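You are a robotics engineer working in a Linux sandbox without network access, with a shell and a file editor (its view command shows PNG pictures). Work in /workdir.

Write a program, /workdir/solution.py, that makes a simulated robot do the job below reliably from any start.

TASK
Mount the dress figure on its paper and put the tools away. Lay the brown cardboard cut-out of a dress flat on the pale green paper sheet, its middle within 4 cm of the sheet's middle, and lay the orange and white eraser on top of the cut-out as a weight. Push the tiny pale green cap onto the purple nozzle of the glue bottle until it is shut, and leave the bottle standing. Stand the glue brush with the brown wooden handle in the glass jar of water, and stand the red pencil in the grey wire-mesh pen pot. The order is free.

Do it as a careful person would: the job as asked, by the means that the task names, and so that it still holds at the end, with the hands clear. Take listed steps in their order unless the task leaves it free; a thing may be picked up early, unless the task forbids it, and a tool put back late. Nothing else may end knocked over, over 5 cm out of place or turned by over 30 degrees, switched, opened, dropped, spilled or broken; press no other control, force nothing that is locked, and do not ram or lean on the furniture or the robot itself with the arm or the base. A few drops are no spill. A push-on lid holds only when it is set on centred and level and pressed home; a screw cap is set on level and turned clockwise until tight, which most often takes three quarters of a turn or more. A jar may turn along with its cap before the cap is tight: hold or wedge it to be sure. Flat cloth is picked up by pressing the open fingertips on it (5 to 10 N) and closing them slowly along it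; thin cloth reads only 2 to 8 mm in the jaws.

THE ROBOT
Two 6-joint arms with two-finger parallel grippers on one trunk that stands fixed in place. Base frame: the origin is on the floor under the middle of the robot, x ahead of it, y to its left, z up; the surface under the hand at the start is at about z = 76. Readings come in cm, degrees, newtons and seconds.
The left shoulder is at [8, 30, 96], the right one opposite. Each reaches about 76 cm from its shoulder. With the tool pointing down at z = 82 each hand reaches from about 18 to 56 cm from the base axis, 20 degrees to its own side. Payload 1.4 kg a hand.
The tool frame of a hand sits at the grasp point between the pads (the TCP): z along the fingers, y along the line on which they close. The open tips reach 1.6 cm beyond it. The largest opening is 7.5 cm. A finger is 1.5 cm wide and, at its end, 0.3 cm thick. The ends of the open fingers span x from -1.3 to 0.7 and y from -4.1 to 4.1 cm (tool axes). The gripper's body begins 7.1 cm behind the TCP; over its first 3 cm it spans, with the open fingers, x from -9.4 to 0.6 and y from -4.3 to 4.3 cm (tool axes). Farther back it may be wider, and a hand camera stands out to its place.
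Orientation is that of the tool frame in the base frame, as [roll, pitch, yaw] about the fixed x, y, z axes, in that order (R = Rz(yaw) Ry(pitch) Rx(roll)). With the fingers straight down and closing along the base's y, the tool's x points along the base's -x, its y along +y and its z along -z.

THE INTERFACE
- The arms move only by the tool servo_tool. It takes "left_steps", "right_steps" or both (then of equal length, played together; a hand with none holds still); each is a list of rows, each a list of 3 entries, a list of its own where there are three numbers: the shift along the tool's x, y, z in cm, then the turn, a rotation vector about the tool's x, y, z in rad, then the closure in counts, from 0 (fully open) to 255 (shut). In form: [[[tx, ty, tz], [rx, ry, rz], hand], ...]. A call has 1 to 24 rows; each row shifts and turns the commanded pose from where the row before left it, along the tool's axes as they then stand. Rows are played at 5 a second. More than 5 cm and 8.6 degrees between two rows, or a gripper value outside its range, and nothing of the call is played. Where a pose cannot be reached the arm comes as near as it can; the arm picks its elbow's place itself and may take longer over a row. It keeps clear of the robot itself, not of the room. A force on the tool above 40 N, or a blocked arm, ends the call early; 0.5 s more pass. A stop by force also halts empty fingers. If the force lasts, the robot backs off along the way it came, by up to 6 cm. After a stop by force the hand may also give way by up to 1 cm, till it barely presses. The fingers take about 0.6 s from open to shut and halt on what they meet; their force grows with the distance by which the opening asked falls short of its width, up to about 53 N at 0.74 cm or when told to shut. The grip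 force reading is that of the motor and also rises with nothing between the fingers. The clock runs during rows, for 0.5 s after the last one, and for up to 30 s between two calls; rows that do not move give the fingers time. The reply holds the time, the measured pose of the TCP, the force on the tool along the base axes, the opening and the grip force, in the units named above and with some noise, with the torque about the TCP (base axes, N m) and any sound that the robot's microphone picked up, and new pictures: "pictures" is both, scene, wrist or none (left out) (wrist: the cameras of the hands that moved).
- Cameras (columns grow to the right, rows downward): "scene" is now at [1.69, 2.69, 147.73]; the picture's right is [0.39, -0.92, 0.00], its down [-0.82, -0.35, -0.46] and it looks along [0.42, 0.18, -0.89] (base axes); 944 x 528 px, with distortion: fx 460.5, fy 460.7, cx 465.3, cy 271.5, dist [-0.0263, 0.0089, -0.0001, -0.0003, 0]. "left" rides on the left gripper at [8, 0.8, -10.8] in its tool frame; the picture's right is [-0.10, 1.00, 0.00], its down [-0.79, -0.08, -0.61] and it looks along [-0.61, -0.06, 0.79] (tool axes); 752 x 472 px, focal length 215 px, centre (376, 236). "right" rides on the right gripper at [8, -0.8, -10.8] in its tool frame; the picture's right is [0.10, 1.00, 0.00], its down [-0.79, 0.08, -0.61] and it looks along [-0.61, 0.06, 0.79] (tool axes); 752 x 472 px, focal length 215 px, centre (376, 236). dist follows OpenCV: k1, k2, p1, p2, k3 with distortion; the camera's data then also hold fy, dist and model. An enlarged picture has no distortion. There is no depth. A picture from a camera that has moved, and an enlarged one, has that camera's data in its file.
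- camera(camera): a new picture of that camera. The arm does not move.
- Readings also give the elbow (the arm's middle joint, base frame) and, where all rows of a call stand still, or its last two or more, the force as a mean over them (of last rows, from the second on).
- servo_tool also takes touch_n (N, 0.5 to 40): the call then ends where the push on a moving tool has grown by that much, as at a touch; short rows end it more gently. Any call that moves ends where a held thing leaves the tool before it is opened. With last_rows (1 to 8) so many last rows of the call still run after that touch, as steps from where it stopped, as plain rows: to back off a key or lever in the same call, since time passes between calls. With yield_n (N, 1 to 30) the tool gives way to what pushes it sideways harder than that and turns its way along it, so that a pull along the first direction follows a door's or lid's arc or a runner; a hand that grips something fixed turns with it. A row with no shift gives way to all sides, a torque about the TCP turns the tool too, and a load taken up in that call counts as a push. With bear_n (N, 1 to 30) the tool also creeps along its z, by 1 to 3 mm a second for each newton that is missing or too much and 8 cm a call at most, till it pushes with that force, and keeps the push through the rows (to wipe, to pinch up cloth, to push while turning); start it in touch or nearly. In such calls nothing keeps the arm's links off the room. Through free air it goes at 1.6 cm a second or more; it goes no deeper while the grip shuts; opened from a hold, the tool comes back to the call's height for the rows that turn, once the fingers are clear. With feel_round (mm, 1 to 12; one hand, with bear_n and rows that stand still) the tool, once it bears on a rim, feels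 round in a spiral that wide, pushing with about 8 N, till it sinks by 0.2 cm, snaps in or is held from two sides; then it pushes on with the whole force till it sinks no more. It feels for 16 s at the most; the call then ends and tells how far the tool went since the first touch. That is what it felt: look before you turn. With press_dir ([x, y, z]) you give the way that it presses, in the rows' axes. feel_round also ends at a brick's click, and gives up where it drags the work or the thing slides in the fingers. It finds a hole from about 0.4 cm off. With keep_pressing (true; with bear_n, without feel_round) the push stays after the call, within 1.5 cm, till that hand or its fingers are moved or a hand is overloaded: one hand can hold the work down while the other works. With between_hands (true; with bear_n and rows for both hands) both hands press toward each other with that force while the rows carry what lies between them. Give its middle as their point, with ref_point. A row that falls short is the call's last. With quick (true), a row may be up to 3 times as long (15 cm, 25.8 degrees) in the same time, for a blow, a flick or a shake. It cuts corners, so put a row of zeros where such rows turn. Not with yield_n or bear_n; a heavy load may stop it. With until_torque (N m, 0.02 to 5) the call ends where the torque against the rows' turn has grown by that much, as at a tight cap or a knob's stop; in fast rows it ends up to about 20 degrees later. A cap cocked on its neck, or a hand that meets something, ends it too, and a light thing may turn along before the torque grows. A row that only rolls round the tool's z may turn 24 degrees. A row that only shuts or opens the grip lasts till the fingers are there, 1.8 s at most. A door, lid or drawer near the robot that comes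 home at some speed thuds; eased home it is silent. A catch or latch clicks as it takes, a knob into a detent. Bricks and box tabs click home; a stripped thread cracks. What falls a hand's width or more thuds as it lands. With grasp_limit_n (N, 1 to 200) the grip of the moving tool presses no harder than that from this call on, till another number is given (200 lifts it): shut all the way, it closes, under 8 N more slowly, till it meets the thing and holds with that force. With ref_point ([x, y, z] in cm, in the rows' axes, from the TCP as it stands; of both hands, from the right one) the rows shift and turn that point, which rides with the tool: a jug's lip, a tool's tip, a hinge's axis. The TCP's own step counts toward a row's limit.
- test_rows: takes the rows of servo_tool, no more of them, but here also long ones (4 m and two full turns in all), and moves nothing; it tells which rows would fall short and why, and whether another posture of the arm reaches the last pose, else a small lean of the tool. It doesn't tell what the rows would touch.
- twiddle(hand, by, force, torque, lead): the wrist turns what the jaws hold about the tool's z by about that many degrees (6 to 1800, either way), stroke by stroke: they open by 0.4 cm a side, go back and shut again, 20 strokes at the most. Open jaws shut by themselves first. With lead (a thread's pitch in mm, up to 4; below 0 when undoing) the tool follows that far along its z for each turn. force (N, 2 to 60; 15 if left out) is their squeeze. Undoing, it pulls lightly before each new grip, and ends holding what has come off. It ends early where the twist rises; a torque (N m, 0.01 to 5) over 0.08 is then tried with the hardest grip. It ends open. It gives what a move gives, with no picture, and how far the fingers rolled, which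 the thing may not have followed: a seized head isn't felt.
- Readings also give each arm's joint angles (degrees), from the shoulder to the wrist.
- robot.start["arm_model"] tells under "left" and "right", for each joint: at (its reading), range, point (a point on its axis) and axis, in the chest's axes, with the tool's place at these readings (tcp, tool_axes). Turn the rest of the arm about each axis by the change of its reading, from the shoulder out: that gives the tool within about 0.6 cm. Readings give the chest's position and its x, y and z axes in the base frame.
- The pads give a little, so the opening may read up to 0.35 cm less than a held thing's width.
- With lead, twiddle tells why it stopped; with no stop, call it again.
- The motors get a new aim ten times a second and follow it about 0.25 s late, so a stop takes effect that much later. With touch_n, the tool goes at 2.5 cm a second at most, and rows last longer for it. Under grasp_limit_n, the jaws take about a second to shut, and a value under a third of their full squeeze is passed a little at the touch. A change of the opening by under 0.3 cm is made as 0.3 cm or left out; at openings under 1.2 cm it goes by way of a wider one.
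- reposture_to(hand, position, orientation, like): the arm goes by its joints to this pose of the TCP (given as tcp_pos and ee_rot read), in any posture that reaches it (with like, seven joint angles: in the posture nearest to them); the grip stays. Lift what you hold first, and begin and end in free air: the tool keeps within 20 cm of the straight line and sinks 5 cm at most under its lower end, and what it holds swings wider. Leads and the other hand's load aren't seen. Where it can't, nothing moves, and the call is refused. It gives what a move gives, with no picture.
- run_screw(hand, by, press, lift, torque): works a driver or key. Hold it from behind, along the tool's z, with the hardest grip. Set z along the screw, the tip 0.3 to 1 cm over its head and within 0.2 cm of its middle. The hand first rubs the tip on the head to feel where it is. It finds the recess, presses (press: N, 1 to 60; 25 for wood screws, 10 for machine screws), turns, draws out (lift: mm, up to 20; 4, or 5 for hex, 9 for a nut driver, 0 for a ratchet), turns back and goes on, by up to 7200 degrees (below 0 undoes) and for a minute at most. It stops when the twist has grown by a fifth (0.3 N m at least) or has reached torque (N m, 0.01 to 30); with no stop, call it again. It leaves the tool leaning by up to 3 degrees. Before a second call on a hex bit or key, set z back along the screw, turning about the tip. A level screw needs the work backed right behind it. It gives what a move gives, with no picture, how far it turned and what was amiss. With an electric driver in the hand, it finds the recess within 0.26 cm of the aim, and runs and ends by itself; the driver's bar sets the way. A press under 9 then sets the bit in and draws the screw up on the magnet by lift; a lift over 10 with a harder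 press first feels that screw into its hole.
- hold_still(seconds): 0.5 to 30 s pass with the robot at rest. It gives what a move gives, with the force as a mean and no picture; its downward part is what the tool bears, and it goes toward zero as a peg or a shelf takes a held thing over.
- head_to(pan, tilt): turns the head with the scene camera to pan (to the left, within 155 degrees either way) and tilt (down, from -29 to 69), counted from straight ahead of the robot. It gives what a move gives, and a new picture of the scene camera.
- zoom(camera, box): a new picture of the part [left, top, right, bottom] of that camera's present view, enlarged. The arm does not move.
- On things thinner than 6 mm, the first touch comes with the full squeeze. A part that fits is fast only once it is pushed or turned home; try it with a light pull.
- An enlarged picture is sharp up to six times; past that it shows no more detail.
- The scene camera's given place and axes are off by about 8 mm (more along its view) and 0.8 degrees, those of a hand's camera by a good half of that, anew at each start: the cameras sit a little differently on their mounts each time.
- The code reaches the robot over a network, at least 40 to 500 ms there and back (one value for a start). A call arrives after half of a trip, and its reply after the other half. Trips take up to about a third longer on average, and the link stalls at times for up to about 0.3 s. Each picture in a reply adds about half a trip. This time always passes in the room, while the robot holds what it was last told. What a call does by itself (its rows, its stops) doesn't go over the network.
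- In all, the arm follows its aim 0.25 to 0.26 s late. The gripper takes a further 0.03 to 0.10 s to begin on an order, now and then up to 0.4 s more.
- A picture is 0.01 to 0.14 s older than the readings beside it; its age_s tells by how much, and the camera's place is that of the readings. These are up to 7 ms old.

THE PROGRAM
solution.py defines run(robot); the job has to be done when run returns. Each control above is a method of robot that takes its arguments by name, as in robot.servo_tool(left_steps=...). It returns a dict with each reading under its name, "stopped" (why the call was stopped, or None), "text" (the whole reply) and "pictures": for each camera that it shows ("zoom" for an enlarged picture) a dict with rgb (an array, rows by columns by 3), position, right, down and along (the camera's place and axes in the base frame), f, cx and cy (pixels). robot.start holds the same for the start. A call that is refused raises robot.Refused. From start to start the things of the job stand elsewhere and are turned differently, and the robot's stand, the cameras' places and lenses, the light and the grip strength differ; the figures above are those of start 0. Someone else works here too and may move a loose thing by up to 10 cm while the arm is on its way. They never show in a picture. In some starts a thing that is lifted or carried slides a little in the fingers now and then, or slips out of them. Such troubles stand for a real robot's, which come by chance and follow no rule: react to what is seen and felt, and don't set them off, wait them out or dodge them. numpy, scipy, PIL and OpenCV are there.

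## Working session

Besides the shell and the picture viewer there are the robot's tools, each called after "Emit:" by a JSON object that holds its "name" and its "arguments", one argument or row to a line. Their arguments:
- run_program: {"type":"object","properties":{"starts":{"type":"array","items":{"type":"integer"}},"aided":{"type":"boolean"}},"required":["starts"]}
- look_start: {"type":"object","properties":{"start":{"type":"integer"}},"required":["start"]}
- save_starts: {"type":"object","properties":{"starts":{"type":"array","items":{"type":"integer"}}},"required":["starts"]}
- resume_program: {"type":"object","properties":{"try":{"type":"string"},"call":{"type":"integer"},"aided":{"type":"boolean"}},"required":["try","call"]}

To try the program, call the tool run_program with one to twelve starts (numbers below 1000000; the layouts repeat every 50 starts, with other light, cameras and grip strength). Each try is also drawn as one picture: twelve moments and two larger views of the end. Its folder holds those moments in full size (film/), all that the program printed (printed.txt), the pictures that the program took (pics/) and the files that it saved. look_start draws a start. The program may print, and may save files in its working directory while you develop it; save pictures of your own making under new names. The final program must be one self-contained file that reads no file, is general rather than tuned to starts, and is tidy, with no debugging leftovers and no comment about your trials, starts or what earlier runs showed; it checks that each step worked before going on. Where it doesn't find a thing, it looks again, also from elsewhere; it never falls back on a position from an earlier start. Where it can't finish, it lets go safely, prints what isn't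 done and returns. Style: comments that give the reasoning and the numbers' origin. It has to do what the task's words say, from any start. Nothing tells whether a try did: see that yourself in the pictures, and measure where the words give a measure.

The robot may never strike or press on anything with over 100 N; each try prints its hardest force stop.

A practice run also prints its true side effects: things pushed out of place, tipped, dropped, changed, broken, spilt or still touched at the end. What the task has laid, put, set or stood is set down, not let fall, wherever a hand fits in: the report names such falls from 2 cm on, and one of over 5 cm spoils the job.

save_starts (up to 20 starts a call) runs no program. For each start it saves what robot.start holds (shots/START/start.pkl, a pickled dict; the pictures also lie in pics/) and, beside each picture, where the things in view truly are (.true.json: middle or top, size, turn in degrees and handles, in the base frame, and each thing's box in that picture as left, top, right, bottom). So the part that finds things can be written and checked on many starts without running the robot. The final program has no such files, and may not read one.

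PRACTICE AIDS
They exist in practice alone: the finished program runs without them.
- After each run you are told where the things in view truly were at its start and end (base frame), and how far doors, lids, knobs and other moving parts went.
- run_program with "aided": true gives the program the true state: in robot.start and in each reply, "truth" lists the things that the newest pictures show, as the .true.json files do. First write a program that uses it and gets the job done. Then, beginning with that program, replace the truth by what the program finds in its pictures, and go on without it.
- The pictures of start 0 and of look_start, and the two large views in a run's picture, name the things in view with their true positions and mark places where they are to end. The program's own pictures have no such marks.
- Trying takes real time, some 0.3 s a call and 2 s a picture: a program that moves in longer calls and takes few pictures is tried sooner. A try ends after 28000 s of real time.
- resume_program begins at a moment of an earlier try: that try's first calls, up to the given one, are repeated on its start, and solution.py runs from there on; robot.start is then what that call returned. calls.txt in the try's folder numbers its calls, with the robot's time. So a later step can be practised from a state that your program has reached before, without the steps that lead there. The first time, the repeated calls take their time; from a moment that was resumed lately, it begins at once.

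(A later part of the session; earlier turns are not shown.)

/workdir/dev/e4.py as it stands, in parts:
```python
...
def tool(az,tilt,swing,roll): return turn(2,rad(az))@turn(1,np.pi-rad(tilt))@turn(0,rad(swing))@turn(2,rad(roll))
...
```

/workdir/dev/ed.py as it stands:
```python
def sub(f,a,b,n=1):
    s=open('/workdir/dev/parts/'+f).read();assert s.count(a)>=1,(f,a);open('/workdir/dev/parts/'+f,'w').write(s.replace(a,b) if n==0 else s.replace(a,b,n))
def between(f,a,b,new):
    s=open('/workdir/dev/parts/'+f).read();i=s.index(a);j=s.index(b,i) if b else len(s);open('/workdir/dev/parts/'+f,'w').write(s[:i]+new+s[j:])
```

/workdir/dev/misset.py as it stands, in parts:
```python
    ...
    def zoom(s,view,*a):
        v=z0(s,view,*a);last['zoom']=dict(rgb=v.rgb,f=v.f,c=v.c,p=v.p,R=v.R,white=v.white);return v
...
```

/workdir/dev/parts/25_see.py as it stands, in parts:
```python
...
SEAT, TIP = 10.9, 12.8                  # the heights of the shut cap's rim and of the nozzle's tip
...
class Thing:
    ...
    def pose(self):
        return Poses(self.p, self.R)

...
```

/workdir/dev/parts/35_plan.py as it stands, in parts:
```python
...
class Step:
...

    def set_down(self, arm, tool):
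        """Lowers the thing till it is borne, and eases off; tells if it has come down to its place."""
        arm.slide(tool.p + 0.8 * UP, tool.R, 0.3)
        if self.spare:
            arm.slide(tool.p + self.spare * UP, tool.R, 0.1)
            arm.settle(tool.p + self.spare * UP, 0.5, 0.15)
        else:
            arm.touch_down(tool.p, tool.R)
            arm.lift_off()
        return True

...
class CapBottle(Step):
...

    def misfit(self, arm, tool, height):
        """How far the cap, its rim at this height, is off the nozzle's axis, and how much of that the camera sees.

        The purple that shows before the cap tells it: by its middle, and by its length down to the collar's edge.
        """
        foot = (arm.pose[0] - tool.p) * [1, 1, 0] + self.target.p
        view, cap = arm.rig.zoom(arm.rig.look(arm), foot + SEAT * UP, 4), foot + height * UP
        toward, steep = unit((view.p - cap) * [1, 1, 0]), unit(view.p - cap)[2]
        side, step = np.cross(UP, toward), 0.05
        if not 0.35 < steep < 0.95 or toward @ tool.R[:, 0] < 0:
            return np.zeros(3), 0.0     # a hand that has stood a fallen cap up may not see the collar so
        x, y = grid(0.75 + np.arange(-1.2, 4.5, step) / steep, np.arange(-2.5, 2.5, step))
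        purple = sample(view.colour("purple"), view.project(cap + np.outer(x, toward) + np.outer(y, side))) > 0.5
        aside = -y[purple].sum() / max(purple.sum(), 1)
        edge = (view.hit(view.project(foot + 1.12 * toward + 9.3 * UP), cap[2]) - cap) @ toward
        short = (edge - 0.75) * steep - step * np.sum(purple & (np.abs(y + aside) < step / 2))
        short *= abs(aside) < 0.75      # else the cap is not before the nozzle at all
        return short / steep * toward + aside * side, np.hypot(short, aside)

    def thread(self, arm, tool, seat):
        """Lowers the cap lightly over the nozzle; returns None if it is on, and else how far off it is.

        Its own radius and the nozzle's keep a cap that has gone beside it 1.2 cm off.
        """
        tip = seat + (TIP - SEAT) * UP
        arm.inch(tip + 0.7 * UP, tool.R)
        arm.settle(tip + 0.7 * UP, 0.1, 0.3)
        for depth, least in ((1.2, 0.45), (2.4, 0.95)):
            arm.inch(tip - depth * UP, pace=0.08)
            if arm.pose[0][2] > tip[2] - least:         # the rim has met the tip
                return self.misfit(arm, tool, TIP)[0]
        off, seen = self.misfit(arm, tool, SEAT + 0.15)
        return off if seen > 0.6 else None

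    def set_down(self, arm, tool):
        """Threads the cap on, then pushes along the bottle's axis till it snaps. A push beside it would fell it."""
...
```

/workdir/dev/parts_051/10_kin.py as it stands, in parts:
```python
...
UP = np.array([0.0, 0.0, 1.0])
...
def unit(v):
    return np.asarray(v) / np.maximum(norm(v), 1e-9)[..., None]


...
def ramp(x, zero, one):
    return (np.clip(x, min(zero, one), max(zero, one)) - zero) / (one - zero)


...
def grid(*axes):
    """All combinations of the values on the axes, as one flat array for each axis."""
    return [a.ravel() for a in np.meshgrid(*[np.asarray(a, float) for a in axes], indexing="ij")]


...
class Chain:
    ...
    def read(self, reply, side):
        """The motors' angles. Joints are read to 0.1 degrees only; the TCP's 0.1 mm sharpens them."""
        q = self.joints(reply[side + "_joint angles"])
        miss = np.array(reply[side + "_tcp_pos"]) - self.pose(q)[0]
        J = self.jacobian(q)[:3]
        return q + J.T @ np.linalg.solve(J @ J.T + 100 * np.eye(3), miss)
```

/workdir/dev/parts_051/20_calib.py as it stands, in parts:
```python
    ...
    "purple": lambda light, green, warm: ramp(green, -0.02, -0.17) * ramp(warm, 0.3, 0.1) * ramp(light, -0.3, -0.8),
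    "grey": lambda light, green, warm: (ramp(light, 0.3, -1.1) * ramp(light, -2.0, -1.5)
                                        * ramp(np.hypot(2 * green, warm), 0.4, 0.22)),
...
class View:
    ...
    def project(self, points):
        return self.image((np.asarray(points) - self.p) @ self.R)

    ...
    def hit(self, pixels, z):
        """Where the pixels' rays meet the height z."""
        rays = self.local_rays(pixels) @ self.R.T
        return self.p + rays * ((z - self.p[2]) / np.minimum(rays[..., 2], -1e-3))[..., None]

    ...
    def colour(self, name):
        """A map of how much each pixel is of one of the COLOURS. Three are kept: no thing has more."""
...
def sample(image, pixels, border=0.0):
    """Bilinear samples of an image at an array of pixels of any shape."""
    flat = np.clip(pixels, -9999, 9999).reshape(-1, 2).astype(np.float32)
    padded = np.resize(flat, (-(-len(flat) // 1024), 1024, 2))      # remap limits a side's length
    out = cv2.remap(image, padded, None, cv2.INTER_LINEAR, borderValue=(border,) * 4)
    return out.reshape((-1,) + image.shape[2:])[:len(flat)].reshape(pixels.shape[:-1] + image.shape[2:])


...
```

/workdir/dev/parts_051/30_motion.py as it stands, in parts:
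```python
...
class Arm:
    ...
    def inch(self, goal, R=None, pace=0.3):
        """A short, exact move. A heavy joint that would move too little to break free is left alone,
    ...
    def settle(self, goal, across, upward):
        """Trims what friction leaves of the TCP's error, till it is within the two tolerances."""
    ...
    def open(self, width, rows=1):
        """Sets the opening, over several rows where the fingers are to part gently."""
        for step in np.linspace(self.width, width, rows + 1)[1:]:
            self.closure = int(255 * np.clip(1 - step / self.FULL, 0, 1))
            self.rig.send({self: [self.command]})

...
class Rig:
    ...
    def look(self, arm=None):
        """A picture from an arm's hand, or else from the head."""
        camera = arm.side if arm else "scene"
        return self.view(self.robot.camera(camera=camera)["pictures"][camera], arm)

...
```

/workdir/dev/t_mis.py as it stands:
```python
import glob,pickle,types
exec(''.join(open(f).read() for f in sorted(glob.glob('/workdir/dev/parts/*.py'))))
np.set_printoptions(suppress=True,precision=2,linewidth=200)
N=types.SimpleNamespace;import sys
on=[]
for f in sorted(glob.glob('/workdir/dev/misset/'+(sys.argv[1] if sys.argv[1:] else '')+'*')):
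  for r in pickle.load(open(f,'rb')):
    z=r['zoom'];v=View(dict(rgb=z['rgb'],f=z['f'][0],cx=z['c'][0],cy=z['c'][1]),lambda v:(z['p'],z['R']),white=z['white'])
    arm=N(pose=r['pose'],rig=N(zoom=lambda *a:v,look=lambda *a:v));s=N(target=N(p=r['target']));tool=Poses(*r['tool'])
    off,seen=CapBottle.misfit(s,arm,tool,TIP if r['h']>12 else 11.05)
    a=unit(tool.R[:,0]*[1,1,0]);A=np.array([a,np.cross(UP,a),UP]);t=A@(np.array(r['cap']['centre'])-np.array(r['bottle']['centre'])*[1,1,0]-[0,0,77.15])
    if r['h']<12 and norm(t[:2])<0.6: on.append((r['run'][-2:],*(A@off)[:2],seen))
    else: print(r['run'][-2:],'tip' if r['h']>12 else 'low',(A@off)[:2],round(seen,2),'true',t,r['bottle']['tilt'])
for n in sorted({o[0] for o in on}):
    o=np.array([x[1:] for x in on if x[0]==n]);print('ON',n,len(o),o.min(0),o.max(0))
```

View /tmp/v.png

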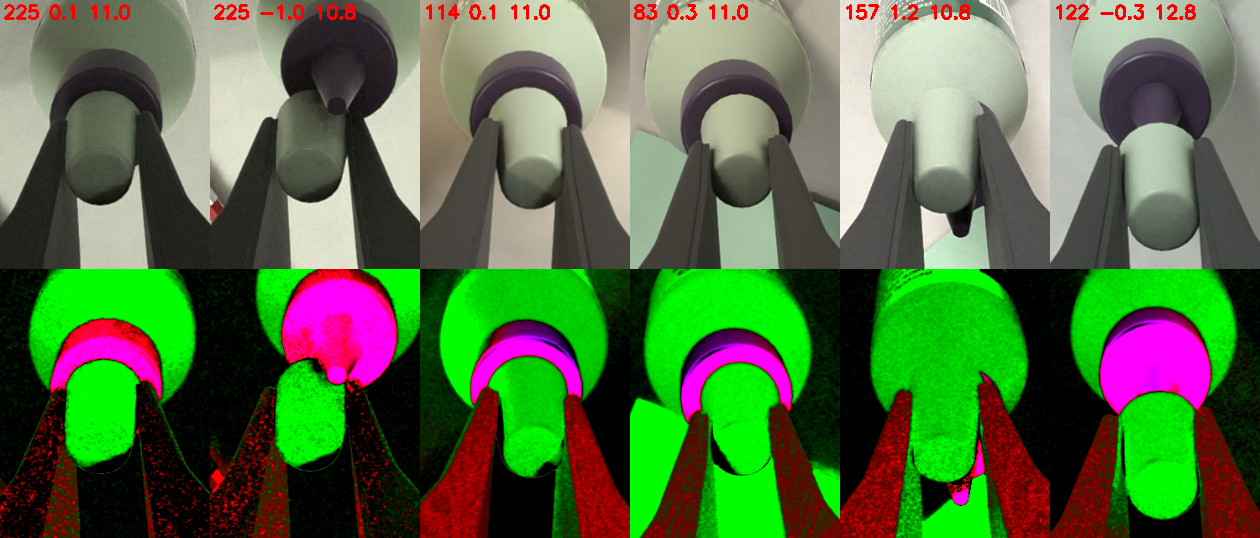

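```bash
cd /workdir; python3 - <<'E'
exec(open('/workdir/dev/ed.py').read())
sub('20_calib.py','''    "grey": lambda''','''    # The collar's side mirrors the bottle's green shoulder, and is then only darker and less green than that.
    "collar": lambda light, green, warm: ramp(green, 0.05, -0.01) * ramp(light, -0.2, -0.6),
    "grey": lambda''')
between('35_plan.py','    def misfit(self','    def set_down(self, arm, tool):\n        """Threads','''    def misfit(self, arm, tool, height):
        """How far the cap, its rim at this height, is off the nozzle's axis, and how much of that the camera sees.

        The band of collar and nozzle that shows before the rim tells it, by its middle and by its breadth.
        """
        foot = (arm.pose[0] - tool.p) * [1, 1, 0] + self.target.p
        view, cap = arm.rig.zoom(arm.rig.look(arm), foot + SEAT * UP, 4), foot + height * UP
        toward, steep = unit((view.p - cap) * [1, 1, 0]), unit(view.p - cap)[2]
        if not 0.35 < steep < 0.95 or toward @ tool.R[:, 0] < 0:
            return np.zeros(3), 0.0     # a hand that has stood a fallen cap up may not see the collar so
        due = ((view.hit(view.project(foot + 1.12 * toward + 9.3 * UP), cap[2]) - cap) @ toward - 0.75) * steep
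        side, step = np.cross(UP, toward), 0.05
        x, y = grid(0.75 + np.arange(-1.2, due + 1.2, step) / steep, np.arange(-2.5, 2.5, step))
        pixels = view.project(cap + np.outer(x, toward) + np.outer(y, side))
        purple, band = (sample(view.colour(name), pixels) > 0.5 for name in ("purple", "collar"))
        aside = -y[purple].sum() / (purple.sum() + 40)          # a mere sliver, a tenth of a cm2, tells little
        short = due - step * np.sum(band & (np.abs(y + aside) < step / 2))
        short *= abs(aside) < 0.9       # else the cap is not before the nozzle at all
        return short / steep * toward + aside * side, np.hypot(short, aside)

    def thread(self, arm, tool, seat):
        """Lowers the cap lightly over the nozzle; returns None if it is on, and else how far off it is."""
        tip = seat + (TIP - SEAT) * UP
        arm.inch(tip + 0.7 * UP, tool.R)
        arm.settle(tip + 0.7 * UP, 0.1, 0.3)
        arm.inch(tip - 1.2 * UP, pace=0.08)
        if arm.pose[0][2] > tip[2] - 0.45:      # the rim has met the tip
            return self.misfit(arm, tool, TIP)[0]
        arm.inch(seat - 0.5 * UP, pace=0.08)
        off, seen = self.misfit(arm, tool, SEAT + 0.15)
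        return off if seen > 0.55 else None     # the nozzle either centres the cap or keeps it 1.1 cm off

''')
E
sed -i "s/off,seen=CapBottle.misfit(s,arm,tool,TIP if r\['h'\]>12 else 11.05)/r['h']=TIP if r['cap']['centre'][2]>89 else 11.05;off,seen=CapBottle.misfit(s,arm,tool,r['h'])/" dev/t_mis.py; python3 dev/t_mis.py > /tmp/o; grep ^ON /tmp/o; grep " low " /tmp/o | sed 's/  */ /g;s/ low//;s/true//' | paste - - | cut -c1-150; echo; grep " tip " /tmp/o | sed 's/  */ /g;s/ tip//;s/true//' | paste - - | cut -c1-150
```

```text
ON 14 12 [-0.   -0.02  0.08] [0.15 0.14 0.17]
ON 22 4 [ 0.06 -0.07  0.08] [0.19 0.01 0.19]
ON 25 4 [-0.02 -0.15  0.04] [ 0.16 -0.03  0.21]
ON 29 8 [ 0.09 -0.05  0.08] [ 0.23 -0.    0.19]
ON 31 5 [ 0.04 -0.1   0.1 ] [ 0.19 -0.04  0.19]
ON 46 7 [ 0.09 -0.04  0.05] [0.28 0.06 0.15]
ON 57 4 [0.11 0.   0.1 ] [0.25 0.04 0.21]
ON 61 5 [-0.    0.05  0.05] [0.05 0.12 0.13]
ON 80 5 [ 0.23 -0.02  0.11] [0.44 0.07 0.21]
ON 83 10 [-0.04 -0.03  0.07] [0.3  0.11 0.28]
14 [0.88 0.13] 0.82  [ 1.32 -0.03 10.75] 1	14 [0.92 0.14] 0.85  [ 2. -0.15 10.45] 0
14 [0.88 0.12] 0.82  [ 1.41 -0.04 10.75] 1	14 [-1.42 -0.14] 1.31  [-0.96 -0.24 10.85] 2
14 [ 0.18 -1.42] 1.43  [ 0.38 -1.29 10.75] 0	29 [1.17 0.05] 1.0  [ 1.28 0.03 10.75] 0
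29 [-1.71 -0.14] 1.44  [-1.01 -0.19 10.85] 0	29 [ 0.11 -1.36] 1.36  [ 0.03 -1.28 10.85] 1
46 [1.48 0.32] 0.86  [ 1.2 0.1 10.85] 1	46 [-0.07 -1.28] 1.28  [ 0.07 -1.3 10.85] 1
14 [0.84 0.09] 0.79  [ 1.26 -0.33 10.85] 0	14 [-1.35 0.09] 1.25  [-1.14 -0.1 10.85] 2
14 [ 0.12 -1.37] 1.38  [ 0.48 -1.3 10.85] 0	22 [ 0.9 -0.12] 0.84  [ 1.15 -0.18 10.85] 1
22 [-1.37 0.61] 1.37  [-1.04 0.48 10.85] 1	31 [-1.3 0.33] 1.25  [-1.23 0.26 10.85] 2
31 [-0.16 -1.43] 1.44  [ 0.1 -1.27 10.85] 1	57 [ 1.15 -0.04] 0.99  [ 1.15 0.18 10.85] 0
57 [-0.01 -0.95] 0.95  [ 1.56 -0.78 11.65] 0	57 [1.19 0.01] 1.01  [ 1.22 0.11 10.85] 0
80 [1.78 0.13] 0.88  [ 1.17 0.02 10.85] 1	25 [ 0.87 -0.19] 0.82  [ 1.1 0.09 10.95] 1
25 [-1.31 0.68] 1.37  [-1.01 0.53 10.85] 1	61 [0.88 0.13] 0.82  [ 1.12 0. 10.85] 1
61 [-1.55 0.38] 1.49  [-1.05 0.39 10.95] 1	83 [0.85 0.01] 0.79  [ 1.46 -0.27 10.85] 4
83 [0.88 0.03] 0.82  [ 1.22 0.1 10.85] 1	83 [0.84 0.48] 0.92  [ 0.77 0.13 10.95] 6
83 [ 0.14 -1.06] 1.07  [ 0.25 -0.96 10.95] 2	83 [0.03 1.3 ] 1.3  [-0.56 1.02 10.85] 4
83 [-1.05 0.54] 1.12  [-0.88 0.28 10.95] 5	83 [ 0.02 -1.32] 1.32  [ 0.59 -1.38 10.85] 3
83 [ 0.08 -1. ] 1.01  [ 1.11 -0.88 11.05] 0	83 [-0.02 1.5 ] 1.5  [ 0.37 0.83 10.95] 7
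83 [-0.05 1.4 ] 1.4  [ 0.66 0.54 10.95] 8	83 [ 0.06 -1.21] 1.21  [ 0.46 -1.19 10.85] 2
83 [ 0.06 -1.08] 1.08  [ 1.2 -0.93 11.05] 0	

14 [ 0.59 -0.31] 0.64  [ 1.08 -0.19 12.85] 3	14 [0.39 0.55] 0.65  [ 0.84 0.16 12.85] 4
14 [-0.57 -0.71] 0.88  [ 0.72 -0.53 12.75] 2	29 [0.83 0.01] 0.71  [ 0.86 0.07 12.75] 2
29 [0.28 0.56] 0.61  [ 0.63 0.65 12.75] 2	29 [ 0.57 -0.41] 0.64  [ 0.76 -0.28 12.75] 2
46 [0.49 0.03] 0.26  [ 0.47 -0.17 12.85] 4	46 [0.22 0.38] 0.41  [ 0.14 0.38 12.85] 3
46 [ 0.39 -0.05] 0.19  [ 0.21 -0.29 12.85] 5	46 [-0.32 -0.14] 0.22  [-0.64 -0.3 12.85] 3
46 [-0.6 -0.11] 0.33  [-0.96 -0.29 12.85] 3	46 [ 0.48 -0.24] 0.32  [ 0.34 -0.55 12.85] 3
14 [ 0.27 -0.43] 0.5  [ 0.34 -0.37 12.75] 1	14 [-0.03 0.05] 0.06  [-0.3 0.05 12.35] 0
14 [-0.41 -0.71] 0.8  [ 0.64 -0.42 12.85] 1	22 [0.5 0.07] 0.47  [ 0.58 -0.09 12.85] 1
22 [-0.16 -0.01] 0.15  [-0.35 -0.1 12.75] 2	22 [-0.05 -0.99] 1.0  [ 0.74 -1.14 12.65] 3
31 [ 0.7 -0.21] 0.69  [ 0.8 -0.29 12.85] 1	57 [-0.27 0.4 ] 0.46  [-0.46 0.4 12.75] 2
57 [-0.31 -0.01] 0.27  [-0.58 -0.09 12.75] 2	57 [-1.09 -0.88] 1.28  [ 0.69 -0.98 12.45] 3
80 [-0.52 0.19] 0.29  [-1.03 0.02 12.85] 4	80 [-0.29 0.22] 0.25  [-0.94 -0.03 12.85] 5
80 [ 0.23 -0.47] 0.47  [ 0.03 -0.94 12.85] 5	25 [-0.21 -0.89] 0.92  [ 0.22 -0.67 12.75] 2
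61 [ 0.25 -0.9 ] 0.93  [ 0.61 -1.13 12.75] 4	
```

```bash
cd /workdir; wc -l dev/parts/*.py; diff -r dev/parts dev/parts_051
```

```text
   174 dev/parts/10_kin.py
   307 dev/parts/20_calib.py
   208 dev/parts/25_see.py
   158 dev/parts/28_body.py
   222 dev/parts/30_motion.py
   437 dev/parts/35_plan.py
   248 dev/parts/40_scout.py
   220 dev/parts/50_job.py
  1974 total
diff -r dev/parts/20_calib.py dev/parts_051/20_calib.py
35,36d34
<     # The collar's side mirrors the bottle's green shoulder, and is then only darker and less green than that.
<     "collar": lambda light, green, warm: ramp(green, 0.05, -0.01) * ramp(light, -0.2, -0.6),
diff -r dev/parts/35_plan.py dev/parts_051/35_plan.py
223a224,227
>     def __init__(self, thing, target, things):
>         super().__init__(thing, target, things)
>         self.aims = itertools.cycle([0.0, 0.4, -0.4])
> 
233,264d236
<     def misfit(self, arm, tool, height):
<         """How far the cap, its rim at this height, is off the nozzle's axis, and how much of that the camera sees.
< 
<         The band of collar and nozzle that shows before the rim tells it, by its middle and by its breadth.
<         """
<         foot = (arm.pose[0] - tool.p) * [1, 1, 0] + self.target.p
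<         view, cap = arm.rig.zoom(arm.rig.look(arm), foot + SEAT * UP, 4), foot + height * UP
<         toward, steep = unit((view.p - cap) * [1, 1, 0]), unit(view.p - cap)[2]
<         if not 0.35 < steep < 0.95 or toward @ tool.R[:, 0] < 0:
<             return np.zeros(3), 0.0     # a hand that has stood a fallen cap up may not see the collar so
<         due = ((view.hit(view.project(foot + 1.12 * toward + 9.3 * UP), cap[2]) - cap) @ toward - 0.75) * steep
<         side, step = np.cross(UP, toward), 0.05
<         x, y = grid(0.75 + np.arange(-1.2, due + 1.2, step) / steep, np.arange(-2.5, 2.5, step))
<         pixels = view.project(cap + np.outer(x, toward) + np.outer(y, side))
<         purple, band = (sample(view.colour(name), pixels) > 0.5 for name in ("purple", "collar"))
<         aside = -y[purple].sum() / (purple.sum() + 40)          # a mere sliver, a tenth of a cm2, tells little
<         short = due - step * np.sum(band & (np.abs(y + aside) < step / 2))
<         short *= abs(aside) < 0.9       # else the cap is not before the nozzle at all
<         return short / steep * toward + aside * side, np.hypot(short, aside)
< 
<     def thread(self, arm, tool, seat):
<         """Lowers the cap lightly over the nozzle; returns None if it is on, and else how far off it is."""
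<         tip = seat + (TIP - SEAT) * UP
<         arm.inch(tip + 0.7 * UP, tool.R)
<         arm.settle(tip + 0.7 * UP, 0.1, 0.3)
<         arm.inch(tip - 1.2 * UP, pace=0.08)
<         if arm.pose[0][2] > tip[2] - 0.45:      # the rim has met the tip
<             return self.misfit(arm, tool, TIP)[0]
<         arm.inch(seat - 0.5 * UP, pace=0.08)
<         off, seen = self.misfit(arm, tool, SEAT + 0.15)
<         return off if seen > 0.55 else None     # the nozzle either centres the cap or keeps it 1.1 cm off
< 
266,268c238,244
<         """Threads the cap on, then pushes along the bottle's axis till it snaps. A push beside it would fell it."""
<         # The jaws squeeze the cap away from the hand's camera, the more so when they are tilted.
<         seat = tool.p + unit(tool.R[:, 0] * [1, 1, 0]) * (0.14 - 0.8 * tool.R[2, 0])
---
>         """Threads the cap over the tip, then pushes along the bottle's axis till it snaps."""
>         # Tilted jaws squeeze the cap away from the hand's camera, and seen from there its distance is the least
>         # certain: so each new try aims a little nearer or farther.
>         away = unit(-tool.R[:, 0] * [1, 1, 0])
>         seat, tip = tool.p - away * (0.14 - 0.8 * tool.R[2, 0] + next(self.aims)), TIP - SEAT
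>         arm.inch(seat + (tip + 0.7) * UP, tool.R)
>         arm.settle(seat + (tip + 0.7) * UP, 0.1, 0.3)
270,276c246,247
<         for _ in range(3):
<             off = self.thread(arm, tool, seat)
<             if off is None:
<                 break
<             arm.slide(arm.pose[0] * [1, 1, 0] + (seat[2] + TIP - SEAT + 0.9) * UP, tool.R, 0.15)
<             seat = seat - off / max(norm(off) / 0.8, 1)         # any more is the light bottle giving way
<         else:
---
>         arm.inch(seat + (tip - 1.2) * UP, pace=0.08)
>         if arm.pose[0][2] > seat[2] + tip - 0.45:       # the rim has met the tip
```

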